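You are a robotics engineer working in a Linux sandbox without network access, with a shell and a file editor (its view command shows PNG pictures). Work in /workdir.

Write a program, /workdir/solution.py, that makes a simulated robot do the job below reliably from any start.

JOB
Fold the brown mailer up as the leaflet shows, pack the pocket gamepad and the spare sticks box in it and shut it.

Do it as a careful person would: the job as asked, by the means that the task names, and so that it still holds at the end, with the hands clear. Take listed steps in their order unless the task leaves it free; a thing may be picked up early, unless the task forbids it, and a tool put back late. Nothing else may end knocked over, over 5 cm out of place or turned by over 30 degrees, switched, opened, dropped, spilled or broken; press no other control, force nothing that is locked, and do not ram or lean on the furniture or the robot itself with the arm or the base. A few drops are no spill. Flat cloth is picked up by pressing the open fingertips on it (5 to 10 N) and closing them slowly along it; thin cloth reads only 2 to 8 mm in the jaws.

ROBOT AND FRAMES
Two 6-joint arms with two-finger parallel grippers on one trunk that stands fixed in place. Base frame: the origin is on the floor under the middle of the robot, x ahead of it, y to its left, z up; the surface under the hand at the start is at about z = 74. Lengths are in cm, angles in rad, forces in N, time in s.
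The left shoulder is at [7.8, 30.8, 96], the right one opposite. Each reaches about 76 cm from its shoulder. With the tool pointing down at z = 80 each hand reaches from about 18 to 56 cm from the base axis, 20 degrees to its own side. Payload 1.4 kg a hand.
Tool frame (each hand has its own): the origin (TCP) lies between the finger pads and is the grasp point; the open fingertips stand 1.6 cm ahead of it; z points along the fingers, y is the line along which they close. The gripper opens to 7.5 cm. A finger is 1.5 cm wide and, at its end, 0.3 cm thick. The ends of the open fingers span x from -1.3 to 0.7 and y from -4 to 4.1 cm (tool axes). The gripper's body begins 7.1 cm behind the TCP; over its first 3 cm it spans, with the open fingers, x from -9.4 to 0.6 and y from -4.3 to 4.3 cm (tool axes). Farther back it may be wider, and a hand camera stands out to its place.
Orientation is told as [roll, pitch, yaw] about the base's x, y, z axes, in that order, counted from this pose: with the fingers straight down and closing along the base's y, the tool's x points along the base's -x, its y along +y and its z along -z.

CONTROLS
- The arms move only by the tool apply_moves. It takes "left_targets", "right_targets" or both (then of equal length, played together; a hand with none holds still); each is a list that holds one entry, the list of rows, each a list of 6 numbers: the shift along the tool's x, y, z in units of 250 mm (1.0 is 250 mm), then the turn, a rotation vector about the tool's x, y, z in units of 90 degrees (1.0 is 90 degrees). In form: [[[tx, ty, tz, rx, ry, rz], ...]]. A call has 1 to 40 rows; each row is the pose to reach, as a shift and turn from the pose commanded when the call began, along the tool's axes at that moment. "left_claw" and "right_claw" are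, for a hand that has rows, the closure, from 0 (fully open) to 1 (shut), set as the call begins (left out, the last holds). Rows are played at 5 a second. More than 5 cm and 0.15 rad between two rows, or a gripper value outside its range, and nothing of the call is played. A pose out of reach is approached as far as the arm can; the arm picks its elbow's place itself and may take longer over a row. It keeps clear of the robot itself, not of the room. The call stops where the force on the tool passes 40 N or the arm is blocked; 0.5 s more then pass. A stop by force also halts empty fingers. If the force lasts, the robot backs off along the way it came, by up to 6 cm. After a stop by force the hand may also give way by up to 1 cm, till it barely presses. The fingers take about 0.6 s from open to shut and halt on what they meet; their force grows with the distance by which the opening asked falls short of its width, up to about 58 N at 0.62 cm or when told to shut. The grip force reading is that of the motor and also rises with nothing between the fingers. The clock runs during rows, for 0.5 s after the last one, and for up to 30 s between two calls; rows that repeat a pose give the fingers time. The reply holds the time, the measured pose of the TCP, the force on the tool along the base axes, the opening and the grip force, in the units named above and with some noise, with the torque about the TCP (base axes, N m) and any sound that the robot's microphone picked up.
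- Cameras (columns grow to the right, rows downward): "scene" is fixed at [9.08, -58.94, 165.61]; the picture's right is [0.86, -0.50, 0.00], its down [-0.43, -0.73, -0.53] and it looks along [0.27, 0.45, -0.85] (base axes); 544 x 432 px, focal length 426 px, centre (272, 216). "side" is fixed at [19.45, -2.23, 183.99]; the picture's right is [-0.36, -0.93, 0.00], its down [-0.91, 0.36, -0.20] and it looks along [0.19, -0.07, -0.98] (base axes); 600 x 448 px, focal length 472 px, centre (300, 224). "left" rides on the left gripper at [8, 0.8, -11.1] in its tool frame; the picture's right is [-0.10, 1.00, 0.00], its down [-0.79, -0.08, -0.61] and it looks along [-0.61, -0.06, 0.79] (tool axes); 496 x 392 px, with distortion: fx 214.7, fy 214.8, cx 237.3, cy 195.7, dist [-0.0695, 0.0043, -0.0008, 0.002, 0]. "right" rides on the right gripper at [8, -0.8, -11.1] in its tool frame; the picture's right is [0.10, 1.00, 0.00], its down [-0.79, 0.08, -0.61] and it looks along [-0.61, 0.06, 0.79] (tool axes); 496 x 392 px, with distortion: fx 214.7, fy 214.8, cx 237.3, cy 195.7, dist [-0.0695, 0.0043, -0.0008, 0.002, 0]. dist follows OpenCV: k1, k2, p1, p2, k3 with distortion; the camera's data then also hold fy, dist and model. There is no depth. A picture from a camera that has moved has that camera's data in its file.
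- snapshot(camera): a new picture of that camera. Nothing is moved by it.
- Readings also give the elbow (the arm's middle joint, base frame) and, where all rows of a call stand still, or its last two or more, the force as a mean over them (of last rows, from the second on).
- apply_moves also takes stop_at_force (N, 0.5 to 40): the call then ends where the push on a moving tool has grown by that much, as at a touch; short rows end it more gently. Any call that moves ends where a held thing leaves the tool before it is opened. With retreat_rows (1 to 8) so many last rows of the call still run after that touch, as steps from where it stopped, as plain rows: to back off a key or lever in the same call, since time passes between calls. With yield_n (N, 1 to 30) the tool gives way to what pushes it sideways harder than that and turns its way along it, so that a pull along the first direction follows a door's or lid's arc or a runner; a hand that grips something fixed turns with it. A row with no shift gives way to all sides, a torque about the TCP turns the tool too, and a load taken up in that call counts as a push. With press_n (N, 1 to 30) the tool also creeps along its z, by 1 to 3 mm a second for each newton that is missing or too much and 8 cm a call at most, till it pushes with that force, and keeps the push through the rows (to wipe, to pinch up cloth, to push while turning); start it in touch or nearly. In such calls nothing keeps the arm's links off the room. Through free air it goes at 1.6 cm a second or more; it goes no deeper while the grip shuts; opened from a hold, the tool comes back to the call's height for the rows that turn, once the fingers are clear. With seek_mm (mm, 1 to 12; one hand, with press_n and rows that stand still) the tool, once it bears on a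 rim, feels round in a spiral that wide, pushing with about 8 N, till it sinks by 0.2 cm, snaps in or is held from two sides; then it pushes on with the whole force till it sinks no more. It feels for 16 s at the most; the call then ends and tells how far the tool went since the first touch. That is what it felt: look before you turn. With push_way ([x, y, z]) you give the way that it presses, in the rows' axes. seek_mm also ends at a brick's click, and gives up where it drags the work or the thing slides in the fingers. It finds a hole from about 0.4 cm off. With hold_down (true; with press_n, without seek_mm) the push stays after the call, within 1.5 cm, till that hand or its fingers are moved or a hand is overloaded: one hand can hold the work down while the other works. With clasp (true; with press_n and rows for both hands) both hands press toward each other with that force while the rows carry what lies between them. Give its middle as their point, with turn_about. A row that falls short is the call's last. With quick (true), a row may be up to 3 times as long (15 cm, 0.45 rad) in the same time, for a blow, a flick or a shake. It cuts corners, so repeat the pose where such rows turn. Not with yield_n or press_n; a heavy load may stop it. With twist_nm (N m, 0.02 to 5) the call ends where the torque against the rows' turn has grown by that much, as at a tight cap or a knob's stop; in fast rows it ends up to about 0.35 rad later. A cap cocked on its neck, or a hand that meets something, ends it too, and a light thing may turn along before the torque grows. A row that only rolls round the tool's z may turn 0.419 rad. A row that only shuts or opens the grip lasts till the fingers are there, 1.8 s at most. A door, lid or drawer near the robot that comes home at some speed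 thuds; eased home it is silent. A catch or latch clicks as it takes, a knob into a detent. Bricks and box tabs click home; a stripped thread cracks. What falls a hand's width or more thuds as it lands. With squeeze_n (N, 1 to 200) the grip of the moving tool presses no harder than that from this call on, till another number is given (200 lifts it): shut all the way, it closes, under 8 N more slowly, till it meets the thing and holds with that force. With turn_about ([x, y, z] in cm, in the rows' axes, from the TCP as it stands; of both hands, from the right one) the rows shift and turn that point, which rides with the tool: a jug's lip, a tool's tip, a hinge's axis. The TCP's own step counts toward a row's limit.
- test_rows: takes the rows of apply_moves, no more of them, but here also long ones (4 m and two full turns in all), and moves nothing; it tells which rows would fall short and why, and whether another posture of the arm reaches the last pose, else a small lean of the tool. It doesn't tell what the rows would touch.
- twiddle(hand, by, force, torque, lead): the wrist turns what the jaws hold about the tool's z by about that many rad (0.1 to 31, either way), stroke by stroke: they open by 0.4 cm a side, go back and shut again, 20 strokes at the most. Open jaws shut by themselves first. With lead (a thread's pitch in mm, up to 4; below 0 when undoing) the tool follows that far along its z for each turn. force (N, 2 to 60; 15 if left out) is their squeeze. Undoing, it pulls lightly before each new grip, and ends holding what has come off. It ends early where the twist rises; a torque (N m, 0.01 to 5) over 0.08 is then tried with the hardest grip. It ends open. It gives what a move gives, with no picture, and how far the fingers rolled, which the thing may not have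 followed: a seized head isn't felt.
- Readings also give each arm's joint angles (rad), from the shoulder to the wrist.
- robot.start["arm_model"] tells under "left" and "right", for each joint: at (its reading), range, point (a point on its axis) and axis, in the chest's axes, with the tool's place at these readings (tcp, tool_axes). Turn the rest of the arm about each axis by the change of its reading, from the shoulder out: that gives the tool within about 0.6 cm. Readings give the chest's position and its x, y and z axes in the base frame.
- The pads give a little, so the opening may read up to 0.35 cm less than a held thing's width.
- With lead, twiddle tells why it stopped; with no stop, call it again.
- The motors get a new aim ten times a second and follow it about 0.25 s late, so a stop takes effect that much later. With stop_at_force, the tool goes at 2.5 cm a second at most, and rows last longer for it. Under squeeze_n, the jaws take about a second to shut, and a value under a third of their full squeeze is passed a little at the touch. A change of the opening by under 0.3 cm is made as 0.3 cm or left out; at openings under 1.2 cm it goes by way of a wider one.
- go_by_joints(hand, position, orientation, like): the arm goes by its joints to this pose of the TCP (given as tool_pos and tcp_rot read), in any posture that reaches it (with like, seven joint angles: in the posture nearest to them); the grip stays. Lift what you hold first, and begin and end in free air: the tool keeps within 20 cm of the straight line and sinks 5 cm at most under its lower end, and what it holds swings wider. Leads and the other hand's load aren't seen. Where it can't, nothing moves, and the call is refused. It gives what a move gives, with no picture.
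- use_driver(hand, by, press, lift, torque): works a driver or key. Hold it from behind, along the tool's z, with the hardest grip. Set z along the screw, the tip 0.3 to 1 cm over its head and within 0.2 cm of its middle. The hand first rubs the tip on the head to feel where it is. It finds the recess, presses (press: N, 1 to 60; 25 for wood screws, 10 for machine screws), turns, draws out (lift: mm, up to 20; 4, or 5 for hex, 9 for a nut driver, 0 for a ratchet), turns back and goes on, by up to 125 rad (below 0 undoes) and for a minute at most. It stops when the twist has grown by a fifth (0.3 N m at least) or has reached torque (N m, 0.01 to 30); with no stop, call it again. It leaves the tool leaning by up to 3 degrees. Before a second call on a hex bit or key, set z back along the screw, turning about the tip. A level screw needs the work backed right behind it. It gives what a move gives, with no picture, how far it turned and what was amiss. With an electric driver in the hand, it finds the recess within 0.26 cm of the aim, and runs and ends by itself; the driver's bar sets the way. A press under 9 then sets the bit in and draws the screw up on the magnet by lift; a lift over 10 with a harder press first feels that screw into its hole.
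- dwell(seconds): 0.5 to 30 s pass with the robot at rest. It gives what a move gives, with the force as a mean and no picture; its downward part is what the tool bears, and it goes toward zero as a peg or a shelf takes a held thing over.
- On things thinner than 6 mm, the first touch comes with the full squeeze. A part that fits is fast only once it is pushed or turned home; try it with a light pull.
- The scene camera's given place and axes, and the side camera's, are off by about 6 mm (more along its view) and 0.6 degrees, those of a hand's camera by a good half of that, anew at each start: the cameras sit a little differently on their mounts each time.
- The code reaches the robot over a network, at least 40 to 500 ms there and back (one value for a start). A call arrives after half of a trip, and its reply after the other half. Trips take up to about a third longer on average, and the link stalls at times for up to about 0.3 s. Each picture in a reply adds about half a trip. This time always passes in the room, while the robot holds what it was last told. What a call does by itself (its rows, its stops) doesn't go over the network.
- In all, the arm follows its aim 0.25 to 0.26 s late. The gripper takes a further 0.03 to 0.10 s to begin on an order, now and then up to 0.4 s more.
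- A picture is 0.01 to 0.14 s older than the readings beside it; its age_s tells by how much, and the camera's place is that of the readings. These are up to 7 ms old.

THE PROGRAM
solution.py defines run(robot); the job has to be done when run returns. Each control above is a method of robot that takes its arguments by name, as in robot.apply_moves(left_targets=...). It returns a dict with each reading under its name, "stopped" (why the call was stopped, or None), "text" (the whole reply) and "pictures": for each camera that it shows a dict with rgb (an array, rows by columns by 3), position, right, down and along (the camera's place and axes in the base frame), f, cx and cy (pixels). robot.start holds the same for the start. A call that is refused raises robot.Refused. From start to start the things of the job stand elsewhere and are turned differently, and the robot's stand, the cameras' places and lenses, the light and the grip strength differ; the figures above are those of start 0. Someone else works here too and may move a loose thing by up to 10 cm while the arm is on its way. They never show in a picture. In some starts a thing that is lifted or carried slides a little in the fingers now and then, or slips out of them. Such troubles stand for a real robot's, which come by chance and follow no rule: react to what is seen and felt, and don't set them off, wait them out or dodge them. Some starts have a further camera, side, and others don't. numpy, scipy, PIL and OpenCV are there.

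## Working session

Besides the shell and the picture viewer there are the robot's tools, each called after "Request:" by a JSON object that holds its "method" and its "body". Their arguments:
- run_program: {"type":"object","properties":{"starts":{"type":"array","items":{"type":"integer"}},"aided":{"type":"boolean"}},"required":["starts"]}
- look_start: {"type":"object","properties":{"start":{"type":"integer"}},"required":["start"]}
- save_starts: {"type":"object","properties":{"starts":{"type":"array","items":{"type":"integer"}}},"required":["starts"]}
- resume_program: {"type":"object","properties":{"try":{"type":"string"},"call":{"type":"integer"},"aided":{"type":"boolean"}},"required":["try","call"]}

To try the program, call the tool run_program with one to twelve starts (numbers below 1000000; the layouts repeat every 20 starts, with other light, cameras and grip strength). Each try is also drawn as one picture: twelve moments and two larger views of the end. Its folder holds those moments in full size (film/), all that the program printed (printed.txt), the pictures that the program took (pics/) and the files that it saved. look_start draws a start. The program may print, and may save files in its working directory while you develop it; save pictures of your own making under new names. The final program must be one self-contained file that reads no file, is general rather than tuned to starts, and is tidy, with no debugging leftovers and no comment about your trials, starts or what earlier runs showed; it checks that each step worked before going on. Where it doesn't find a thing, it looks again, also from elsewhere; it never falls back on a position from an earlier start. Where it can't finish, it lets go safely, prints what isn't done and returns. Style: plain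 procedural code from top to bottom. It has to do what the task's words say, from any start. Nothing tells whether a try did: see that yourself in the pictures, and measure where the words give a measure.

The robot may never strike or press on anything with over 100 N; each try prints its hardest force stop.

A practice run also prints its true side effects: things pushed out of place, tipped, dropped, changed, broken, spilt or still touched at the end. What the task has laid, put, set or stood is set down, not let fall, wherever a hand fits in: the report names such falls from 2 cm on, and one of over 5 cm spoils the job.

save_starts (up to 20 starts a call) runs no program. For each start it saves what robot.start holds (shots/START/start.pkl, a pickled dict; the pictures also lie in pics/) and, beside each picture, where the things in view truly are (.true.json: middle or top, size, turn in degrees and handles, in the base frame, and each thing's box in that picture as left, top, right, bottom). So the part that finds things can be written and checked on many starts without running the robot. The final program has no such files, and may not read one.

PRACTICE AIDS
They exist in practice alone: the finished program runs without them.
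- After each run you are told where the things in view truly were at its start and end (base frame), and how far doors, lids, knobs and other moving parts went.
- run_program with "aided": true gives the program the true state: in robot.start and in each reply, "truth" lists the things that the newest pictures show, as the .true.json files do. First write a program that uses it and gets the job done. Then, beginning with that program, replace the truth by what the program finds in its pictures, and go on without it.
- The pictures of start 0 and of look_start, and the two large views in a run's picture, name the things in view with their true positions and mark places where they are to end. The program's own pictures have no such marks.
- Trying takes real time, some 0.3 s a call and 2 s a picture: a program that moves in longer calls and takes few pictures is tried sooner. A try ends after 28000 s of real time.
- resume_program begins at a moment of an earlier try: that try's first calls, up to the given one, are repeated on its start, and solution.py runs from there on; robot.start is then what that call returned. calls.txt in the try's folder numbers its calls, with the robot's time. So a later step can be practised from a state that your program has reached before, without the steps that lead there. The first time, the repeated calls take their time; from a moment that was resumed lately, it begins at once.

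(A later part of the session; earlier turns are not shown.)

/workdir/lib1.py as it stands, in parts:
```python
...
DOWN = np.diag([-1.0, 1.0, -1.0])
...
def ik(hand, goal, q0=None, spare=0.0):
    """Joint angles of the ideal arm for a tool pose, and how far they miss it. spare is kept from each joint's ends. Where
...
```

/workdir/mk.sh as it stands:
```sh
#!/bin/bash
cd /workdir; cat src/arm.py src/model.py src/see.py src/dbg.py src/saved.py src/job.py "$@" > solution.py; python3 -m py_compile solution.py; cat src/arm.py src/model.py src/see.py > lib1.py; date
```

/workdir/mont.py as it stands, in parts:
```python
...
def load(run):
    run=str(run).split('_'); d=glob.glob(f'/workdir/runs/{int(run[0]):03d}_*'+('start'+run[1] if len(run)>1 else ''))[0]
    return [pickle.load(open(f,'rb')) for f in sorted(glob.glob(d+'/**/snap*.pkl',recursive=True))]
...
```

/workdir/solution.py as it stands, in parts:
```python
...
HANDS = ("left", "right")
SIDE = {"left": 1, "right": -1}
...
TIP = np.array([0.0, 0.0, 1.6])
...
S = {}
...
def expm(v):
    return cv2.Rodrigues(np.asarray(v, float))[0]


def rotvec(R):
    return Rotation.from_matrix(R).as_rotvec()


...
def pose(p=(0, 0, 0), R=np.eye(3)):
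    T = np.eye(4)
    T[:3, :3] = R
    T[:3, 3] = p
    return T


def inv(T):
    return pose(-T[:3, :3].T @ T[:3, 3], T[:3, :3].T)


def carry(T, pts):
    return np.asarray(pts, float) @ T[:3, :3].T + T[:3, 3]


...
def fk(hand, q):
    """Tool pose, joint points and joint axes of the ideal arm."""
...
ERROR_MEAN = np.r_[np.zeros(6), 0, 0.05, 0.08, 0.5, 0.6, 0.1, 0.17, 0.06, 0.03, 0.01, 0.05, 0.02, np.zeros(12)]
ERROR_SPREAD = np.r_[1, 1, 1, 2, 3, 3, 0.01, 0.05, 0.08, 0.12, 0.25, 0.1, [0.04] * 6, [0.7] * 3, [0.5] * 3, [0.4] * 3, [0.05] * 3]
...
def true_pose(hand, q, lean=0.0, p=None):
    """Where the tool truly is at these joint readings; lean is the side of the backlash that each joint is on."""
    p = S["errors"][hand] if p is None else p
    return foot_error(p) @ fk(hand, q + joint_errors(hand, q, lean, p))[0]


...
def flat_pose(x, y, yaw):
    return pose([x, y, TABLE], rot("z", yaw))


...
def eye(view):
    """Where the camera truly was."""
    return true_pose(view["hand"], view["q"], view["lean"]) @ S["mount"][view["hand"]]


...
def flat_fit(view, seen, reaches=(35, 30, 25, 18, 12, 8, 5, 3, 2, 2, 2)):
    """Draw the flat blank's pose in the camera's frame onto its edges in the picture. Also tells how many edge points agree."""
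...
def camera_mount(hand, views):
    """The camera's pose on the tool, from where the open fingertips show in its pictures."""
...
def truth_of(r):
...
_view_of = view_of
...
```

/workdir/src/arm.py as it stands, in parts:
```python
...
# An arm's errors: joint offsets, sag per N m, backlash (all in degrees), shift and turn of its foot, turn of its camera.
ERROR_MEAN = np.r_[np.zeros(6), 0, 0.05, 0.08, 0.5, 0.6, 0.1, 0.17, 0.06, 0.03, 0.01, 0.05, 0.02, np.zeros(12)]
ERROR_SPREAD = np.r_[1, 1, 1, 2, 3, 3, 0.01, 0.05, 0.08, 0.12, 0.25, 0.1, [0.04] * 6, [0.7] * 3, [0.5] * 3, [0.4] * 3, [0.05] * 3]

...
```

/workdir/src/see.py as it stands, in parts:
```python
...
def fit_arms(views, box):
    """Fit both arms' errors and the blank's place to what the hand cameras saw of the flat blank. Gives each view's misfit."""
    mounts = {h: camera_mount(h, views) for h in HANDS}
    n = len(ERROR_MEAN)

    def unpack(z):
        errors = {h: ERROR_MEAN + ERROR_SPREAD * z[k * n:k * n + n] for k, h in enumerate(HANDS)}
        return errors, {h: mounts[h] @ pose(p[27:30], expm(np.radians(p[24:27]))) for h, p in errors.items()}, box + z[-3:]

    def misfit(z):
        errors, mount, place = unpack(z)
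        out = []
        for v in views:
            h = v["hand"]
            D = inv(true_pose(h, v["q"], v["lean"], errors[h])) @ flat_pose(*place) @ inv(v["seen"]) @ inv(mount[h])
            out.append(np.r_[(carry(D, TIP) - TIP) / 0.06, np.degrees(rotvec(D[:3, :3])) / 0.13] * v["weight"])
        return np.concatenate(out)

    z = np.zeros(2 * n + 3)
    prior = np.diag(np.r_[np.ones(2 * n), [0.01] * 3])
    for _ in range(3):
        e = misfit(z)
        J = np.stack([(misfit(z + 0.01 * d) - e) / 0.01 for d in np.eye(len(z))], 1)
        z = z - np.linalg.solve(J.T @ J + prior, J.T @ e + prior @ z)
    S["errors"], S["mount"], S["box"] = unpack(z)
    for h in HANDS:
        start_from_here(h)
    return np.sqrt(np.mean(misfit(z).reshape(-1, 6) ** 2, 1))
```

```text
truly, at the end (base frame, cm): brown mailer middle [29.2, -4.8, 74.1], turned -117.0 degrees; pocket gamepad middle [46.8, 22.1, 74.8], turned 4.0 degrees; brown mailer inside top [29.5, -5.0, 74.3], turned -117.0 degrees; spare sticks box middle [45.8, -38.5, 75.0], turned -86.0 degrees; brown mailer left inner wall middle [38.2, 12.9, 74.1], turned to 0.0 degrees (shut 90.0, open 0.0); duster middle [60.5, 20.7, 76.1], its own corners [[57.4, 17.1, 74.1], [64.0, 11.8, 74.1], [55.4, 15.6, 74.1], [67.3, 24.4, 74.1]], 18% lying open; brown mailer left wall top middle [36.7, 9.8, 74.1], turned to 0.0 degrees (shut 90.0, open 0.0); battery cell middle [46.3, -54.4, 74.9], turned -90.0 degrees; brown mailer right lid wing middle [39.8, -22.6, 74.1], turned to 0.0 degrees (shut 90.0, open 0.0); battery cell middle [50.3, -54.4, 74.9], turned -90.0 degrees; inner parts tray middle [51.5, -54.4, 74.4], turned -90.0 degrees; rumble motor middle [57.1, -51.8, 75.4], turned -90.0 degrees; speaker middle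 [53.7, -54.4, 74.9], turned -90.0 degrees; brown mailer left outer wall middle [35.1, 6.7, 74.1], turned to -0.0 degrees (shut 90.0, open 0.0); brown mailer left back ear middle [42.4, 1.9, 74.1], turned to 0.0 degrees (shut 90.0, open 0.0); rumble motor middle [57.1, -57.0, 75.4], turned -90.0 degrees
truly, parts that move: brown mailer left inner wall turns from 90 (shut) to 0 (open) degrees: 0 at the start, 0 to 0 on the way, 0 at the end; brown mailer left front ear turns from 90 (shut) to 0 (open) degrees: -0 at the start, -0 to -0 on the way, -0 at the end; brown mailer left wall top turns from 90 (shut) to 0 (open) degrees: 0 at the start, 0 to 0 on the way, 0 at the end; brown mailer right inner wall turns from 90 (shut) to 0 (open) degrees: 0 at the start, 0 to 0 on the way, 0 at the end; brown mailer left outer wall turns from 90 (shut) to 0 (open) degrees: -0 at the start, -0 to -0 on the way, -0 at the end; brown mailer left back ear turns from 90 (shut) to 0 (open) degrees: 0 at the start, 0 to 0 on the way, 0 at the end; brown mailer front wall turns from 90 (shut) to 0 (open) degrees: 0 at the start, 0 to 0 on the way, 0 at the end; brown mailer back wall turns from 90 (shut) to 0 (open) degrees: -0 at the start, -0 to -0 on the way, -0 at the end
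found [ 27.   -4.5 -24. ] 0.7415447224164515 truth [ 29.2  -4.8  74.1 -27.    0. ]
[252, 266, 231, 202, 227, 177, 188, 219, 172, 225, 178, 198, 166, 187, 224, 173, 228, 231]
[0.41 0.37 0.55 0.74 0.98 1.05 0.28 0.31 0.48 0.66 1.   0.74 0.75 0.38 0.46 0.51 0.34 0.54]
box [ 29.83  -5.08 -27.41] [ 29.2  -4.8  74.1 -27.    0. ]
{'left': array([ 0.63, -0.01,  0.37, -4.31,  0.59,  0.75, -0.37,  0.06,  0.57,  0.05, -0.85, -0.07]), 'right': array([-0.15,  0.42, -0.38, -1.06,  1.4 ,  2.07,  0.37, -0.06,  0.34, -0.2 , -0.97,  0.07])}
MARK cal call 55 t 50.9
hover t=52 (29.2,-4.8,-27.0,0.0)  | l(2.2,31.8,11.8) off(-0.4,-0.0,-0.2) F(-7,-0,-1) w7.49 g0
low t=54 (29.2,-4.8,-27.0,0.0)  | l(2.6,31.7,4.2) off(-0.1,-0.2,-0.3) F(2,-1,1) w7.49 g0
hover t=61 (29.2,-4.8,-27.0,0.0)  | r(28.7,-22.2,11.6) off(-0.7,0.5,-0.4) F(-6,0,-1) w7.49 g0
low t=62 (29.2,-4.8,-27.0,0.0)  | r(28.9,-22.2,4.1) off(-0.6,0.4,-0.4) F(1,-0,0) w7.49 g0

start 13: the program ran to its end; ended at 66 s after 66 calls; force stops 0; side effects: none; picture: runs/058_start13/film.png
truly, at the start (base frame, cm): brown mailer middle [40.9, 4.9, 74.1], turned -94.0 degrees; pocket gamepad middle [54.0, 25.6, 74.8], turned 118.0 degrees; brown mailer inside top [41.3, 4.9, 74.3], turned -94.0 degrees; spare sticks box middle [54.8, -21.9, 75.0], turned -82.0 degrees; brown mailer left inner wall middle [42.4, 24.7, 74.1], turned to 0.0 degrees (shut 90.0, open 0.0); battery cell middle [56.3, -44.4, 74.9], turned -90.0 degrees; brown mailer left front ear middle [33.2, 17.5, 74.1], turned to -0.0 degrees (shut 90.0, open 0.0); brown mailer left wall top middle [42.2, 21.3, 74.1], turned to 0.0 degrees (shut 90.0, open 0.0); brown mailer left outer wall middle [41.9, 17.8, 74.1], turned to -0.0 degrees (shut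 90.0, open 0.0); battery cell middle [60.3, -44.4, 74.9], turned -90.0 degrees; brown mailer right inner wall middle [39.4, -15.0, 74.1], turned to 0.0 degrees (shut 90.0, open 0.0); inner parts tray middle [61.5, -44.4, 74.4], turned -90.0 degrees; lower shell middle [58.0, -62.0, 75.8], turned -90.0 degrees; brown mailer right wall top middle [39.6, -11.6, 74.1], turned to 0.0 degrees (shut 90.0, open 0.0); speaker middle [63.7, -44.4, 74.9], turned -90.0 degrees
truly, at the end (base frame, cm): brown mailer middle [40.9, 4.9, 74.1], turned -94.0 degrees; pocket gamepad middle [54.0, 25.6, 74.8], turned 118.0 degrees; brown mailer inside top [41.3, 4.9, 74.3], turned -94.0 degrees; spare sticks box middle [54.8, -21.9, 75.0], turned -82.0 degrees; brown mailer left back ear middle [50.4, 16.2, 74.1], turned to 0.0 degrees (shut 90.0, open 0.0); brown mailer left lid wing middle [59.2, 14.5, 74.1], turned to 0.0 degrees (shut 90.0, open 0.0); brown mailer left inner wall middle [42.4, 24.7, 74.1], turned to 0.0 degrees (shut 90.0, open 0.0); brown mailer left wall top middle [42.2, 21.3, 74.1], turned to 0.0 degrees (shut 90.0, open 0.0); brown mailer left outer wall middle [41.9, 17.8, 74.1], turned to -0.0 degrees (shut 90.0, open 0.0); duster middle [70.5, 30.7, 76.1], its own corners [[67.4, 27.1, 74.1], [74.0, 21.8, 74.1], [65.4, 25.6, 74.1], [77.3, 34.4, 74.1]], 18% lying open; brown mailer right lid wing middle [57.5, -7.5, 74.1], turned to 0.0 degrees (shut 90.0, open 0.0); brown mailer right back ear middle [48.6, -7.7, 74.1], turned to 0.0 degrees (shut 90.0, open 0.0); brown mailer right inner wall middle [39.4, -15.0, 74.1], turned to 0.0 degrees (shut 90.0, open 0.0); brown mailer right wall top middle [39.6, -11.6, 74.1], turned to 0.0 degrees (shut 90.0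, open 0.0); brown mailer back wall middle [49.7, 4.2, 74.1], turned to -0.0 degrees (shut 90.0, open 0.0); brown mailer lid middle [58.3, 3.5, 74.1], turned to -0.0 degrees (shut 90.0, open 0.0)
truly, parts that move: brown mailer left inner wall turns from 90 (shut) to 0 (open) degrees: 0 at the start, 0 to 0 on the way, 0 at the end; brown mailer left front ear turns from 90 (shut) to 0 (open) degrees: -0 at the start, -0 to -0 on the way, -0 at the end; brown mailer left wall top turns from 90 (shut) to 0 (open) degrees: 0 at the start, 0 to 0 on the way, 0 at the end; brown mailer left outer wall turns from 90 (shut) to 0 (open) degrees: -0 at the start, -0 to -0 on the way, -0 at the end; brown mailer right inner wall turns from 90 (shut) to 0 (open) degrees: 0 at the start, 0 to 0 on the way, 0 at the end; brown mailer right wall top turns from 90 (shut) to 0 (open) degrees: 0 at the start, 0 to 0 on the way, 0 at the end; brown mailer right front ear turns from 90 (shut) to 0 (open) degrees: -0 at the start, -0 to -0 on the way, -0 at the end; brown mailer right outer wall turns from 90 (shut) to 0 (open) degrees: -0 at the start, -0 to -0 on the way, -0 at the end
found [40.5  2.5 -4. ] 0.8217274027332621 truth [40.9  4.9 74.1 -4.   0. ]
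[275, 276, 267, 209, 229, 228, 183, 271, 212, 263, 243, 185, 228, 166, 270, 210, 311, 295]
[0.36 0.5  0.34 0.44 0.69 0.45 0.41 0.43 0.81 0.51 0.61 0.49 0.51 0.83 0.35 0.66 0.41 0.25]
box [40.34  5.77 -3.33] [40.9  4.9 74.1 -4.   0. ]
{'left': array([-0.38,  0.06,  0.47,  1.83,  2.4 ,  0.07,  0.35, -0.02,  0.33, -0.29, -0.68,  0.01]), 'right': array([ 0.34,  0.51, -0.37, -2.1 , -2.46, -2.07, -0.35,  0.02,  0.35, -0.39, -1.13, -0.01])}
MARK cal call 55 t 50.8
hover t=54 (40.9,4.9,-4.0,0.0)  | l(12.7,20.2,11.4) off(0.2,-0.4,-0.6) F(-4,1,-0) w7.49 g0
low t=56 (40.9,4.9,-4.0,0.0)  | l(12.6,20.1,4.3) off(0.0,-0.5,-0.2) F(-0,1,2) w7.49 g0
hover t=62 (40.9,4.9,-4.0,0.0)  | r(15.4,-26.6,12.2) off(-0.6,0.2,0.2) F(-9,-2,-1) w7.49 g0
low t=64 (40.9,4.9,-4.0,0.0)  | r(15.7,-26.3,4.8) off(-0.3,0.5,0.3) F(5,2,1) w7.49 g0

start 15: the program ran to its end; ended at 59 s after 66 calls; force stops 0; side effects: none; picture: runs/058_start15/film.png
truly, at the start (base frame, cm): brown mailer middle [28.4, -1.4, 74.1], turned -58.0 degrees; pocket gamepad middle [43.1, 25.2, 74.8], turned -94.0 degrees; brown mailer inside top [28.7, -1.2, 74.3], turned -58.0 degrees; spare sticks box middle [43.7, -27.6, 75.0], turned -105.0 degrees; brown mailer right inner wall middle [38.8, -18.4, 74.1], turned to 0.0 degrees (shut 90.0, open 0.0); brown mailer left back ear middle [29.4, 13.3, 74.1], turned to 0.0 degrees (shut 90.0, open 0.0); brown mailer right wall top middle [37.0, -15.5, 74.1], turned to 0.0 degrees (shut 90.0, open 0.0); brown mailer back wall middle [35.9, 3.2, 74.1], turned to -0.0 degrees (shut 90.0, open 0.0); brown mailer right outer wall middle [35.2, -12.5, 74.1], turned to -0.0 degrees (shut 90.0, open 0.0); brown mailer left lid wing middle [37.4, 17.1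, 74.1], turned to 0.0 degrees (shut 90.0, open 0.0); brown mailer lid middle [43.2, 7.7, 74.1], turned to -0.0 degrees (shut 90.0, open 0.0); brown mailer left outer wall middle [21.5, 9.6, 74.1], turned to -0.0 degrees (shut 90.0, open 0.0); brown mailer right front ear middle [27.3, -16.2, 74.1], turned to -0.0 degrees (shut 90.0, open 0.0); brown mailer left wall top middle [19.7, 12.6, 74.1], turned to 0.0 degrees (shut 90.0, open 0.0); brown mailer right back ear middle [42.0, -7.1, 74.1], turned to 0.0 degrees (shut 90.0, open 0.0); brown mailer left inner wall middle [17.9, 15.5, 74.1], turned to 0.0 degrees (shut 90.0, open 0.0)
truly, at the end (base frame, cm): brown mailer middle [28.4, -1.4, 74.1], turned -58.0 degrees; pocket gamepad middle [43.1, 25.2, 74.8], turned -94.0 degrees; brown mailer inside top [28.7, -1.2, 74.3], turned -58.0 degrees; spare sticks box middle [43.7, -27.6, 75.0], turned -105.0 degrees; duster middle [55.5, 25.7, 76.1], its own corners [[52.4, 22.1, 74.1], [59.0, 16.8, 74.1], [50.4, 20.6, 74.1], [62.3, 29.4, 74.1]], 18% lying open; brown mailer left lid wing middle [37.4, 17.1, 74.1], turned to 0.0 degrees (shut 90.0, open 0.0); brown mailer right inner wall middle [38.8, -18.4, 74.1], turned to 0.0 degrees (shut 90.0, open 0.0); brown mailer tuck flap middle [50.2, 12.1, 74.1], turned to -0.0 degrees (shut 90.0, open 0.0); brown mailer right wall top middle [37.0, -15.5, 74.1], turned to 0.0 degrees (shut 90.0, open 0.0); brown mailer lid middle [43.2, 7.7, 74.1], turned to -0.0 degrees (shut 90.0, open 0.0); brown mailer right outer wall middle [35.2, -12.5, 74.1], turned to -0.0 degrees (shut 90.0, open 0.0); brown mailer left back ear middle [29.4, 13.3, 74.1], turned to 0.0 degrees (shut 90.0, open 0.0); brown mailer right front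 ear middle [27.3, -16.2, 74.1], turned to -0.0 degrees (shut 90.0, open 0.0); brown mailer right back ear middle [42.0, -7.1, 74.1], turned to 0.0 degrees (shut 90.0, open 0.0); inner parts tray middle [46.5, -49.4, 74.4], turned -90.0 degrees; brown mailer back wall middle [35.9, 3.2, 74.1], turned to -0.0 degrees (shut 90.0, open 0.0)
truly, parts that move: brown mailer right inner wall turns from 90 (shut) to 0 (open) degrees: 0 at the start, 0 to 0 on the way, 0 at the end; brown mailer left back ear turns from 90 (shut) to 0 (open) degrees: 0 at the start, 0 to 0 on the way, 0 at the end; brown mailer right wall top turns from 90 (shut) to 0 (open) degrees: 0 at the start, 0 to 0 on the way, 0 at the end; brown mailer back wall turns from 90 (shut) to 0 (open) degrees: -0 at the start, -0 to -0 on the way, -0 at the end; brown mailer right outer wall turns from 90 (shut) to 0 (open) degrees: -0 at the start, -0 to -0 on the way, -0 at the end; brown mailer left lid wing turns from 90 (shut) to 0 (open) degrees: 0 at the start, 0 to 0 on the way, 0 at the end; brown mailer lid turns from 90 (shut) to 0 (open) degrees: -0 at the start, -0 to -0 on the way, -0 at the end; brown mailer left outer wall turns from 90 (shut) to 0 (open) degrees: -0 at the start, -0 to -0 on the way, -0 at the end
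found [28.  -1.5 28. ] 0.7676409995719178 truth [28.4 -1.4 74.1 32.   0. ]
[258, 253, 225, 208, 185, 157, 181, 215, 175, 235, 200, 231, 185, 225, 223, 170, 231, 238]
[0.29 0.32 0.51 0.41 0.51 0.87 0.62 0.55 0.66 0.38 0.41 0.58 0.52 0.41 0.44 0.47 0.45 0.39]
box [27.55 -1.14 32.57] [28.4 -1.4 74.1 32.   0. ]
{'left': array([-1.09,  0.09,  0.72,  2.43, -1.26,  1.68,  0.61,  0.24,  0.31,  0.07, -0.94,  0.05]), 'right': array([ 0.21,  0.28, -0.21, -1.23, -2.05, -0.83, -0.61, -0.24,  0.18, -0.22, -0.85, -0.06])}
MARK cal call 55 t 44.4
hover t=49 (28.4,-1.4,32.0,0.0)  | l(27.1,13.5,12.0) off(0.0,-0.4,0.0) F(-5,1,-1) w7.50 g0
low t=50 (28.4,-1.4,32.0,0.0)  | l(27.0,13.6,4.5) off(-0.2,-0.3,-0.0) F(0,-1,2) w7.50 g0
hover t=56 (28.4,-1.4,32.0,0.0)  | r(-0.9,-30.5,12.4) off(-0.5,0.3,0.4) F(-5,-1,0) w7.50 g0
low t=57 (28.4,-1.4,32.0,0.0)  | r(-0.8,-30.4,4.9) off(-0.5,0.3,0.4) F(1,0,1) w7.50 g0

start 16: the program ran to its end; ended at 46 s after 61 calls; force stops 0; side effects: none; picture: runs/058_start16/film.png
truly, at the start (base frame, cm): brown mailer middle [42.1, 11.4, 74.1], turned -109.0 degrees; pocket gamepad middle [57.1, 39.0, 74.8], turned -34.0 degrees; brown mailer inside top [42.5, 11.3, 74.3], turned -109.0 degrees; spare sticks box middle [58.4, -20.0, 75.0], turned -87.0 degrees; battery cell middle [56.3, -39.4, 74.9], turned -90.0 degrees; battery cell middle [60.3, -39.4, 74.9], turned -90.0 degrees; brown mailer left front ear middle [37.9, 25.6, 74.1], turned to -0.0 degrees (shut 90.0, open 0.0); inner parts tray middle [61.5, -39.4, 74.4], turned -90.0 degrees; lower shell middle [58.1, -57.0, 75.8], turned -90.0 degrees; speaker middle [63.7, -39.4, 74.9], turned -90.0 degrees; brown mailer right inner wall middle [35.5, -7.4, 74.1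], turned to 0.0 degrees (shut 90.0, open 0.0); brown mailer left inner wall middle [48.7, 30.2, 74.1], turned to 0.0 degrees (shut 90.0, open 0.0); brown mailer left wall top middle [47.6, 27.0, 74.1], turned to 0.0 degrees (shut 90.0, open 0.0); rumble motor middle [67.1, -42.0, 75.4], turned -90.0 degrees; brown mailer left outer wall middle [46.4, 23.7, 74.1], turned to -0.0 degrees (shut 90.0, open 0.0); rumble motor middle [67.1, -36.8, 75.4], turned -90.0 degrees
truly, at the end (base frame, cm): brown mailer middle [42.1, 11.4, 74.1], turned -109.0 degrees; pocket gamepad middle [57.1, 39.0, 74.8], turned -34.0 degrees; brown mailer inside top [42.5, 11.3, 74.3], turned -109.0 degrees; spare sticks box middle [58.4, -20.0, 75.0], turned -87.0 degrees; duster middle [70.5, 35.8, 76.1], its own corners [[67.3, 32.1, 74.1], [74.0, 26.9, 74.1], [65.4, 30.6, 74.1], [77.3, 39.4, 74.1]], 18% lying open; brown mailer right inner wall middle [35.5, -7.4, 74.1], turned to 0.0 degrees (shut 90.0, open 0.0); brown mailer left inner wall middle [48.7, 30.2, 74.1], turned to 0.0 degrees (shut 90.0, open 0.0); brown mailer right wall top middle [36.6, -4.1, 74.1], turned to 0.0 degrees (shut 90.0, open 0.0); brown mailer left wall top middle [47.6, 27.0, 74.1], turned to 0.0 degrees (shut 90.0, open 0.0); brown mailer right outer wall middle [37.8, -0.9, 74.1], turned to -0.0 degrees (shut 90.0, open 0.0); brown mailer right back ear middle [46.3, -2.8, 74.1], turned to 0.0 degrees (shut 90.0, open 0.0); brown mailer left outer wall middle [46.4, 23.7, 74.1], turned to -0.0 degrees (shut 90.0, open 0.0); brown mailer left back ear middle [54.3, 19.8, 74.1], turned to 0.0 degrees (shut 90.0, open 0.0); brown mailer right front ear middle [29.9, 3.0, 74.1], turned to -0.0 degrees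 (shut 90.0, open 0.0); brown mailer right lid wing middle [54.9, -4.8, 74.1], turned to 0.0 degrees (shut 90.0, open 0.0); brown mailer left lid wing middle [62.3, 16.0, 74.1], turned to 0.0 degrees (shut 90.0, open 0.0)
truly, parts that move: brown mailer left front ear turns from 90 (shut) to 0 (open) degrees: -0 at the start, -0 to -0 on the way, -0 at the end; brown mailer right inner wall turns from 90 (shut) to 0 (open) degrees: 0 at the start, 0 to 0 on the way, 0 at the end; brown mailer left inner wall turns from 90 (shut) to 0 (open) degrees: 0 at the start, 0 to 0 on the way, 0 at the end; brown mailer left wall top turns from 90 (shut) to 0 (open) degrees: 0 at the start, 0 to 0 on the way, 0 at the end; brown mailer left outer wall turns from 90 (shut) to 0 (open) degrees: -0 at the start, -0 to -0 on the way, -0 at the end; brown mailer right wall top turns from 90 (shut) to 0 (open) degrees: 0 at the start, 0 to 0 on the way, 0 at the end; brown mailer right outer wall turns from 90 (shut) to 0 (open) degrees: -0 at the start, -0 to -0 on the way, -0 at the end; brown mailer right front ear turns from 90 (shut) to 0 (open) degrees: -0 at the start, -0 to -0 on the way, -0 at the end
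found [ 41.5  10.5 -24. ] 0.7012389681493832 truth [ 42.1  11.4  74.1 -19.    0. ]
[289, 269, 259, 257, 164, 184, 206, 226, 237, 303, 188, 255, 256, 177, 286, 186, 318, 310]
[0.39 0.37 0.33 0.29 0.64 0.52 0.45 0.49 0.45 0.61 0.41 0.37 0.52 0.19 0.43 0.72 0.33 0.24]
box [ 41.11  10.79 -19.93] [ 42.1  11.4  74.1 -19.    0. ]
{'left': array([ 0.54,  0.16,  0.02,  0.06,  0.33,  5.67, -0.29,  0.1 ,  0.21, -0.01, -1.16, -0.08]), 'right': array([-0.06,  0.3 , -0.56,  3.77,  1.44, -1.03,  0.29, -0.1 , -0.25, -0.06, -0.67,  0.08])}
MARK cal call 55 t 41.4
hover t=44 (42.1,11.4,-19.0,0.0)  | l(6.2,32.4,11.7) off(0.9,0.1,-0.3) F(-6,-0,-0) w7.50 g0
low t=45 (42.1,11.4,-19.0,0.0)  | l(5.8,32.1,4.5) off(0.5,0.0,-0.0) F(-4,-0,2) w7.50 g0
GIVEUP the right hand can't reach [ 58. -20.  86.]

start 18: the program ran to its end; ended at 53 s after 66 calls; force stops 0; side effects: none; picture: runs/058_start18/film.png
truly, at the start (base frame, cm): brown mailer middle [28.4, 1.3, 74.1], turned -125.0 degrees; pocket gamepad middle [43.6, 31.4, 74.8], turned -162.0 degrees; brown mailer inside top [28.8, 1.1, 74.3], turned -125.0 degrees; spare sticks box middle [47.0, -27.1, 75.0], turned -96.0 degrees; brown mailer right back ear middle [28.6, -13.5, 74.1], turned to 0.0 degrees (shut 90.0, open 0.0); brown mailer back wall middle [35.6, -3.7, 74.1], turned to -0.0 degrees (shut 90.0, open 0.0); brown mailer right outer wall middle [20.9, -9.3, 74.1], turned to -0.0 degrees (shut 90.0, open 0.0); brown mailer right lid wing middle [36.4, -17.8, 74.1], turned to 0.0 degrees (shut 90.0, open 0.0); brown mailer lid middle [42.7, -8.7, 74.1], turned to -0.0 degrees (shut 90.0, open 0.0); brown mailer right wall top middle [18.9, -12.1, 74.1], turned to 0.0 degrees (shut 90.0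, open 0.0); brown mailer right inner wall middle [17.0, -15.0, 74.1], turned to 0.0 degrees (shut 90.0, open 0.0); brown mailer right front ear middle [14.4, -3.5, 74.1], turned to -0.0 degrees (shut 90.0, open 0.0); brown mailer front wall middle [21.3, 6.4, 74.1], turned to 0.0 degrees (shut 90.0, open 0.0); brown mailer left back ear middle [42.4, 6.1, 74.1], turned to 0.0 degrees (shut 90.0, open 0.0); brown mailer tuck flap middle [49.5, -13.5, 74.1], turned to -0.0 degrees (shut 90.0, open 0.0); brown mailer left lid wing middle [49.1, 0.3, 74.1], turned to 0.0 degrees (shut 90.0, open 0.0)
truly, at the end (base frame, cm): brown mailer middle [28.4, 1.3, 74.1], turned -125.0 degrees; pocket gamepad middle [43.6, 31.4, 74.8], turned -162.0 degrees; brown mailer inside top [28.8, 1.1, 74.3], turned -125.0 degrees; spare sticks box middle [47.0, -27.1, 75.0], turned -96.0 degrees; brown mailer left inner wall middle [39.9, 17.6, 74.1], turned to 0.0 degrees (shut 90.0, open 0.0); brown mailer right lid wing middle [36.4, -17.8, 74.1], turned to 0.0 degrees (shut 90.0, open 0.0); brown mailer tuck flap middle [49.5, -13.5, 74.1], turned to -0.0 degrees (shut 90.0, open 0.0); duster middle [60.5, 30.7, 76.1], its own corners [[57.4, 27.1, 74.1], [64.0, 21.8, 74.1], [55.4, 25.6, 74.1], [67.3, 34.4, 74.1]], 18% lying open; battery cell middle [46.3, -44.4, 74.9], turned -90.0 degrees; battery cell middle [50.3, -44.4, 74.9], turned -90.0 degrees; brown mailer left wall top middle [37.9, 14.8, 74.1], turned to 0.0 degrees (shut 90.0, open 0.0); rumble motor middle [57.1, -41.8, 75.4], turned -90.0 degrees; inner parts tray middle [51.5, -44.4, 74.4], turned -90.0 degrees; speaker middle [53.7, -44.4, 74.9], turned -90.0 degrees; brown mailer lid middle [42.7, -8.7, 74.1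], turned to -0.0 degrees (shut 90.0, open 0.0); brown mailer left outer wall middle [35.9, 12.0, 74.1], turned to -0.0 degrees (shut 90.0, open 0.0)
truly, parts that move: brown mailer right back ear turns from 90 (shut) to 0 (open) degrees: 0 at the start, 0 to 0 on the way, 0 at the end; brown mailer back wall turns from 90 (shut) to 0 (open) degrees: -0 at the start, -0 to -0 on the way, -0 at the end; brown mailer right outer wall turns from 90 (shut) to 0 (open) degrees: -0 at the start, -0 to -0 on the way, -0 at the end; brown mailer right lid wing turns from 90 (shut) to 0 (open) degrees: 0 at the start, 0 to 0 on the way, 0 at the end; brown mailer lid turns from 90 (shut) to 0 (open) degrees: -0 at the start, -0 to -0 on the way, -0 at the end; brown mailer right wall top turns from 90 (shut) to 0 (open) degrees: 0 at the start, 0 to 0 on the way, 0 at the end; brown mailer right inner wall turns from 90 (shut) to 0 (open) degrees: 0 at the start, 0 to 0 on the way, 0 at the end; brown mailer right front ear turns from 90 (shut) to 0 (open) degrees: -0 at the start, -0 to -0 on the way, -0 at the end
found [ 28.    1.5 -36. ] 0.6747256357836089 truth [ 28.4   1.3  74.1 -35.    0. ]
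[206, 248, 216, 172, 196, 189, 174, 186, 146, 233, 196, 158, 155, 192, 205, 168, 209, 223]
[0.21 0.42 0.73 0.35 0.37 0.53 0.73 0.68 0.63 0.28 0.47 0.25 0.35 0.34 0.41 0.55 0.35 0.5 ]
box [ 28.8    1.78 -34.22] [ 28.4   1.3  74.1 -35.    0. ]
{'left': array([-1.47,  0.14,  0.41,  0.4 , -1.81, -1.84,  0.8 ,  0.26,  0.23,  0.32, -0.98,  0.1 ]), 'right': array([ 0.23, -0.46, -0.41, -4.36, -1.93,  4.2 , -0.8 , -0.27,  0.12, -0.2 , -0.33, -0.1 ])}
MARK cal call 55 t 41.8
hover t=43 (28.4,1.3,-35.0,0.0)  | l(-4.2,32.5,11.6) off(0.1,-0.4,-0.4) F(-5,-0,-0) w7.49 g0
low t=45 (28.4,1.3,-35.0,0.0)  | l(-4.2,32.1,4.2) off(-0.2,-0.7,-0.3) F(4,1,0) w7.49 g0
hover t=51 (28.4,1.3,-35.0,0.0)  | r(30.9,-13.7,11.7) off(-0.3,0.2,-0.3) F(-6,-1,0) w7.49 g0
low t=52 (28.4,1.3,-35.0,0.0)  | r(30.6,-13.9,4.3) off(-0.8,0.2,-0.2) F(-0,-0,2) w7.49 g0
```

```bash
cd /workdir && cat > off.py <<'E'
import sys; sys.path.insert(0,'/workdir')
import pickle,glob,time,numpy as np,cv2
import solution as P
from solution import *
def snaps(run,start):
    d=glob.glob(f'/workdir/runs/{int(run):03d}_start{start}')[0]
    return [pickle.load(open(f,'rb')) for f in sorted(glob.glob(d+'/snap*.pkl'))]
def starts(run): return sorted(int(d.split('start')[1]) for d in glob.glob(f'/workdir/runs/{int(run):03d}_start*'))
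def use(s):
    S.clear(); S.update(pickle.loads(pickle.dumps(s['S']))); S['reply']={h+'_joint angles':np.insert(S['told'][h],2,0) for h in HANDS}
def view(s): return P._view_of(s['cam'],s['pic'],s['q'],s['lean'])
def mont(ims,cols,sc=1,out='/workdir/t/a.png'):
    ims=[cv2.resize(i,None,fx=sc,fy=sc,interpolation=cv2.INTER_AREA if sc<1 else cv2.INTER_CUBIC) for i in ims]
    while len(ims)%cols: ims.append(np.zeros_like(ims[0]))
    cv2.imwrite(out,np.vstack([np.hstack(ims[i:i+cols]) for i in range(0,len(ims),cols)]))
E
cat > t/c1.py <<'E'
import sys; sys.path.insert(0,'/workdir')
from off import *
D={}
for st in starts(58):
    L=snaps(58,st); use(L[0]); b=truth_of(L[0])[0]; box=b[[0,1,3]]
    V=[view(s) for s in L[:18]]
    for i,v in enumerate(V):
        v['seen'],v['count']=flat_fit(v,inv(eye(v))@flat_pose(*box)); v['weight']=1 if 1<i<16 else .5
    mounts={h:camera_mount(h,V) for h in HANDS}
    print(st,[ (mounts[h]-S['mount'][h])[:3,3] for h in HANDS])
    D[st]=dict(S=dict(S),box=box,mounts=mounts,V=[{k:v[k] for k in('hand','q','lean','seen','weight','count')} for v in V])
pickle.dump(D,open('t/cal58.pkl','wb'))
E
python3 t/c1.py; cat > t/c2.py <<'E'
import sys; sys.path.insert(0,'/workdir')
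from off import *
D=pickle.load(open('t/cal58.pkl','rb'))
SP=ERROR_SPREAD.copy(); SP[18:21]=3; SP[21:24]=1
A=[]
for st,d in D.items():
    S.clear(); S.update(d['S'])
    for h in HANDS:
        V=[v for v in d['V'] if v['hand']==h]
        def mis(z):
            p=ERROR_MEAN+SP*z; M=d['mounts'][h]@pose(p[27:30],expm(np.radians(p[24:27]))); o=[]
            for v in V:
                X=inv(true_pose(h,v['q'],v['lean'],p))@flat_pose(*d['box'])@inv(v['seen'])@inv(M)
                o.append(np.r_[(carry(X,TIP)-TIP)/.06,np.degrees(rotvec(X[:3,:3]))/.13]*v['weight'])
            return np.concatenate(o)
        z=np.zeros(30)
        for _ in range(4):
            e=mis(z); J=np.stack([(mis(z+.01*k)-e)/.01 for k in np.eye(30)],1); z-=np.linalg.solve(J.T@J+np.eye(30),J.T@e+z)
        p=ERROR_MEAN+SP*z
        te=np.array([true_pose(h,v['q'],v['lean'],p)[:3,3]-fk(h,v['q'])[0][:3,3] for v in V])
        print(st,h[0],'rms %.2f'%np.sqrt(np.mean(mis(z)**2)),'off',p[:6],'foot',p[18:24],'tcp',te.mean(0),te.std(0))
        A.append(np.r_[p,te.mean(0)]*np.r_[np.ones(18),1,SIDE[h],1,SIDE[h],1,SIDE[h],np.ones(6),1,SIDE[h],1])
A=np.array(A)
for n,sl in (('off',slice(0,6)),('sag',slice(6,12)),('lash',slice(12,18)),('foot',slice(18,24)),('cam',slice(24,30)),('tcp',slice(30,33))): print(n,A[:,sl].mean(0),A[:,sl].std(0))
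E
python3 t/c2.py
```

```text
0 [array([ 0.26, -0.  , -0.36]), array([-0.4 ,  0.12,  0.55])]
1 [array([-0.55, -0.32,  0.02]), array([-0.3 , -0.08, -0.05])]
2 [array([-0.06,  0.1 ,  0.15]), array([-0.72, -0.57,  0.3 ])]
4 [array([ 0.38, -0.18, -0.11]), array([-0.18,  0.1 , -0.02])]
7 [array([-0.39,  0.03,  0.52]), array([-0.46,  0.03,  0.47])]
9 [array([-0.04, -0.48,  0.28]), array([0.18, 0.18, 0.  ])]
10 [array([ 0.43, -0.02, -0.11]), array([ 0.28, -0.04, -0.01])]
11 [array([-0.34,  0.22, -0.23]), array([ 0.  ,  0.13, -0.06])]
13 [array([-0.01,  0.19, -0.52]), array([-0.41,  0.06,  0.28])]
15 [array([ 0.09, -0.21, -0.2 ]), array([-0.24, -0.08,  0.54])]
16 [array([0.07, 0.23, 0.14]), array([ 0.03,  0.16, -0.09])]
18 [array([-0.44, -0.41,  0.48]), array([ 0.3 , -0.27,  0.24])]
0 l rms 0.39 off [-0.44  0.2   0.17  1.84 -2.09 -4.12] foot [ 1.42  0.15  0.11  0.24 -0.72  0.35] tcp [ 0.2   0.8  -0.26] [0.23 0.23 0.28]
0 r rms 0.54 off [-0.13  0.37  0.46  2.95 -1.96  4.13] foot [ 1.87 -0.81 -0.07 -0.39 -0.79  0.02] tcp [ 0.03 -0.67 -0.13] [0.23 0.51 0.37]
1 l rms 0.42 off [-0.38  0.28 -0.27  1.65 -0.56  4.62] foot [ 0.97  0.28  0.02  0.15 -0.58  0.31] tcp [ 0.13  0.52 -0.17] [0.25 0.24 0.22]
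1 r rms 0.52 off [-0.21  0.03 -0.32  6.26 -0.93  2.15] foot [ 2.82 -0.25 -0.68 -0.36 -0.46 -0.03] tcp [ 0.5  -1.   -0.43] [0.29 0.6  0.64]
2 l rms 0.60 off [-0.09  0.07  0.16  3.08 -2.18  3.06] foot [ 1.89  0.75 -0.29  0.6  -0.6  -0.05] tcp [ 0.2   0.58 -0.06] [0.23 0.55 0.38]
2 r rms 0.50 off [-0.33  0.38 -0.21 -0.19 -0.73  0.95] foot [ 0.27 -0.09  0.21 -0.38 -1.08 -0.31] tcp [-0.1  -0.08 -0.15] [0.15 0.14 0.15]
4 l rms 0.46 off [-0.22  0.37  0.16  0.7  -1.95 -0.75] foot [ 1.04  0.45  0.24  0.33 -1.05  0.14] tcp [-0.01  0.35 -0.01] [0.13 0.26 0.18]
4 r rms 0.47 off [ 0.17  0.32 -0.59  1.    0.81 -2.25] foot [ 0.56  0.27 -0.01 -0.19 -0.79  0.19] tcp [ 0.21 -0.08 -0.23] [0.1  0.06 0.15]
7 l rms 0.68 off [ 0.13  0.15  0.15  1.   -0.99 -0.61] foot [ 1.06  0.23  0.16  0.14 -0.93 -0.21] tcp [ 0.08  0.27 -0.08] [0.14 0.21 0.14]
7 r rms 0.46 off [ 0.11 -0.1  -0.06  0.52  1.8   3.03] foot [ 0.23  0.06 -0.01 -0.24 -0.54  0.13] tcp [ 0.02 -0.29 -0.24] [0.2  0.15 0.11]
9 l rms 0.61 off [-0.36  0.33 -0.54  4.21 -2.49  3.68] foot [ 2.29  0.77 -0.17  0.07 -1.64  0.2 ] tcp [ 0.19  1.12 -0.26] [0.3  0.47 0.44]
9 r rms 0.54 off [-0.07  0.75  0.56  2.04 -1.43 -0.5 ] foot [ 1.95 -0.38  0.27 -0.49 -1.53  0.06] tcp [ 0.19 -0.64 -0.24] [0.17 0.38 0.3 ]
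10 l rms 0.48 off [ 0.07 -0.35 -0.02 -2.41  1.11  1.35] foot [-0.6  -0.13  0.26  0.16 -0.69 -0.03] tcp [-0.14 -0.22  0.01] [0.11 0.2  0.21]
10 r rms 0.39 off [ 0.25  0.56 -0.16 -2.05  0.96 -0.51] foot [-0.35  0.02  0.53 -0.12 -0.91  0.23] tcp [-0.07  0.27 -0.07] [0.14 0.16 0.15]
11 l rms 0.62 off [ 0.18  0.16  0.34 -4.33  0.57  0.75] foot [-1.25  0.13  0.65 -0.01 -0.95 -0.12] tcp [-0.48 -0.6   0.12] [0.27 0.3  0.4 ]
11 r rms 0.62 off [ 0.17  0.54 -0.39 -1.05  1.38  2.06] foot [-0.09  0.1   0.4  -0.16 -1.08  0.16] tcp [ 0.07  0.12 -0.03] [0.11 0.14 0.12]
13 l rms 0.49 off [0.12 0.2  0.45 1.82 2.4  0.08] foot [ 1.14 -0.59  0.41 -0.35 -0.78 -0.16] tcp [ 0.11  0.47 -0.18] [0.27 0.23 0.32]
13 r rms 0.53 off [-0.17  0.68 -0.4  -2.1  -2.49 -2.08] foot [-0.09 -0.49  0.42 -0.35 -1.24 -0.16] tcp [-0.19  0.23  0.01] [0.18 0.14 0.36]
15 l rms 0.55 off [-0.35  0.24  0.71  2.43 -1.29  1.67] foot [ 1.9   0.24  0.38  0.01 -1.05  0.23] tcp [ 0.21  0.94 -0.23] [0.24 0.41 0.34]
15 r rms 0.43 off [-0.21  0.38 -0.23 -1.23 -2.07 -0.83] foot [ 0.04 -0.34  0.22 -0.21 -0.91 -0.19] tcp [-0.12  0.2  -0.  ] [0.16 0.09 0.23]
16 l rms 0.42 off [-0.17  0.32 -0.02  0.06  0.31  5.68] foot [ 0.54  0.21  0.28 -0.03 -1.29  0.13] tcp [-0.06  0.19 -0.05] [0.27 0.19 0.13]
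16 r rms 0.45 off [ 0.43  0.38 -0.56  3.8   1.42 -1.03] foot [ 1.74  0.15 -0.22 -0.02 -0.75  0.52] tcp [ 0.5  -0.83 -0.52] [0.19 0.19 0.45]
18 l rms 0.53 off [-0.42  0.26  0.41  0.4  -1.84 -1.84] foot [ 0.96  0.18  0.3   0.27 -1.1   0.36] tcp [-0.04  0.4  -0.14] [0.15 0.22 0.16]
18 r rms 0.41 off [-0.3  -0.42 -0.43 -4.36 -1.94  4.2 ] foot [-1.5  -0.54  0.12 -0.21 -0.33 -0.36] tcp [-0.48  0.93  0.45] [0.43 0.34 0.62]
off [-0.09  0.25 -0.03  0.67 -0.59  0.95] [0.24 0.27 0.37 2.55 1.51 2.47]
sag [0.   0.03 0.07 0.53 0.63 0.1 ] [0.   0.01 0.02 0.04 0.03 0.  ]
lash [0.17 0.06 0.02 0.02 0.05 0.02] [0.01 0.01 0.01 0.01 0.01 0.01]
foot [ 0.78  0.21  0.15  0.2  -0.91  0.04] [1.09 0.33 0.29 0.19 0.31 0.23]
cam [ 0.05 -0.03 -0.01 -0.    0.04  0.02] [0.18 0.09 0.16 0.01 0.03 0.02]
tcp [ 0.04  0.28 -0.12] [0.23 0.51 0.18]
```

```bash
cd /workdir && cat >> t/c2.py <<'E'
PS=[(h,A[2*i+k][:30]*np.r_[np.ones(18),1,SIDE[h],1,SIDE[h],1,SIDE[h],np.ones(6)]) for i in range(len(D)) for k,h in enumerate(HANDS)]
res=[]
for x in (25,30,35,40,45):
  for y in (10,20,25,30,35,40):
    for z in (76,82,90):
        E=[]
        Q={h:ik(h,pose((x,y*SIDE[h],z),DOWN))[0] for h in HANDS}
        for h,p in PS: E.append((true_pose(h,Q[h],0,p)-fk(h,Q[h])[0])[:3,3]*[1,SIDE[h],1])
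        E=np.array(E); res.append((np.linalg.norm(E.std(0)),x,y,z,E.mean(0),E.std(0)))
for r in sorted(res,key=lambda r:r[0])[:6]: print(r)
E
python3 t/c2.py | tail -6
```

```text
(np.float64(0.19538002388636797), 40, 30, 90, array([ 0.03, -0.03,  0.08]), array([0.17, 0.09, 0.05]))
(np.float64(0.19567638746109356), 45, 30, 90, array([ 0.04, -0.02,  0.08]), array([0.16, 0.09, 0.06]))
(np.float64(0.19851383172806153), 40, 30, 82, array([ 0.07, -0.  ,  0.1 ]), array([0.18, 0.08, 0.05]))
(np.float64(0.1985797286105451), 45, 30, 82, array([0.06, 0.01, 0.09]), array([0.17, 0.08, 0.06]))
(np.float64(0.19992265799073364), 45, 25, 90, array([0.04, 0.04, 0.06]), array([0.13, 0.14, 0.06]))
(np.float64(0.20385858391193443), 35, 30, 90, array([ 0.03, -0.04,  0.07]), array([0.17, 0.1 , 0.05]))
```

```bash
cd /workdir && python3 - <<'E'
s=open('src/arm.py').read()
s=s.replace("0.17, 0.06, 0.03, 0.01, 0.05, 0.02, np.zeros(12)]","0.17, 0.06, 0.03, 0.01, 0.05, 0.02, 0, 0, 0, 0, -0.8, np.zeros(7)]")
s=s.replace("np.r_[1, 1, 1, 2, 3, 3, 0.01, 0.05, 0.08, 0.12, 0.25, 0.1, [0.04] * 6, [0.7] * 3, [0.5] * 3,","np.r_[0.5, 0.6, 0.7, 3, 3, 3, 0.01, 0.05, 0.08, 0.12, 0.25, 0.1, [0.04] * 6, [2.0] * 3, [0.4] * 3,")
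open('src/arm.py','w').write(s)
s=open('src/see.py').read()
s=s.replace('''    n = len(ERROR_MEAN)

''','''    ahead = {h: ik(h, pose((42, 30 * SIDE[h], 88), DOWN))[0] for h in HANDS}
    n = len(ERROR_MEAN)

''')
s=s.replace('''        return np.concatenate(out)

    z =''','''        for h, q in ahead.items():  # straight ahead of its shoulder a hand is about where it reads
            out.append((true_pose(h, q, 0.0, errors[h]) - fk(h, q)[0])[:3, 3] / [0.3, 0.2, 0.15])
        return np.concatenate(out)

    z =''')
s=s.replace("np.sqrt(np.mean(misfit(z).reshape(-1, 6) ** 2, 1))","np.sqrt(np.mean(misfit(z)[:-6].reshape(-1, 6) ** 2, 1))")
open('src/see.py','w').write(s)
E
./mk.sh src/e30.py; cat > t/c3.py <<'E'
import sys; sys.path.insert(0,'/workdir')
from off import *
D=pickle.load(open('t/cal58.pkl','rb')); O={}
for st,d in D.items():
    S.clear(); S.update(d['S']); P.camera_mount=lambda h,v:d['mounts'][h]; t=time.time()
    r=fit_arms(d['V'],d['box']); print(st,'%.2f %.2f'%(r.mean(),r.max()),S['box']-d['box'],time.time()-t); O[st]={k:S[k] for k in('errors','mount','box')}
pickle.dump(O,open('t/cal58b.pkl','wb'))
ims=[]
for st in (0,11,13):
    L=snaps(58,st)
    for i in (0,18,19,21):
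        use(L[i]); v=view(L[i]); a=np.dstack([np.clip(v['warm']*120+70,0,255),np.clip(v['green']*400+128,0,255),np.clip(v['bright']*120,0,255)]).astype(np.uint8)
        ims.append(v['rgb'][:,:,::-1])
mont(ims,4,.7)
E
python3 t/c3.py
```

```text
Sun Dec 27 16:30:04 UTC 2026
0 0.45 0.80 [-0.11 -0.07 -0.25] 1.5183594226837158
1 0.46 0.68 [-0.07 -0.07 -0.23] 1.561335563659668
2 0.54 1.04 [-0.09 -0.    0.44] 1.5277040004730225
4 0.45 0.74 [-0.08 -0.03 -0.23] 1.434744119644165
7 0.53 1.11 [-0.01  0.04  0.26] 1.4662203788757324
9 0.56 1.04 [-0.12 -0.01 -0.21] 1.4251422882080078
10 0.42 0.66 [ 0.02  0.06 -0.23] 1.433624267578125
11 0.57 1.04 [-0.02 -0.06 -0.05] 1.3734190464019775
13 0.50 0.84 [-0.04 -0.04 -0.11] 1.3296394348144531
15 0.48 0.86 [-0.04  0.   -0.15] 1.397411823272705
16 0.42 0.71 [-0.04 -0.02 -0.51] 1.4254438877105713
18 0.45 0.73 [ 0.05 -0.05 -0.16] 1.393662691116333
```

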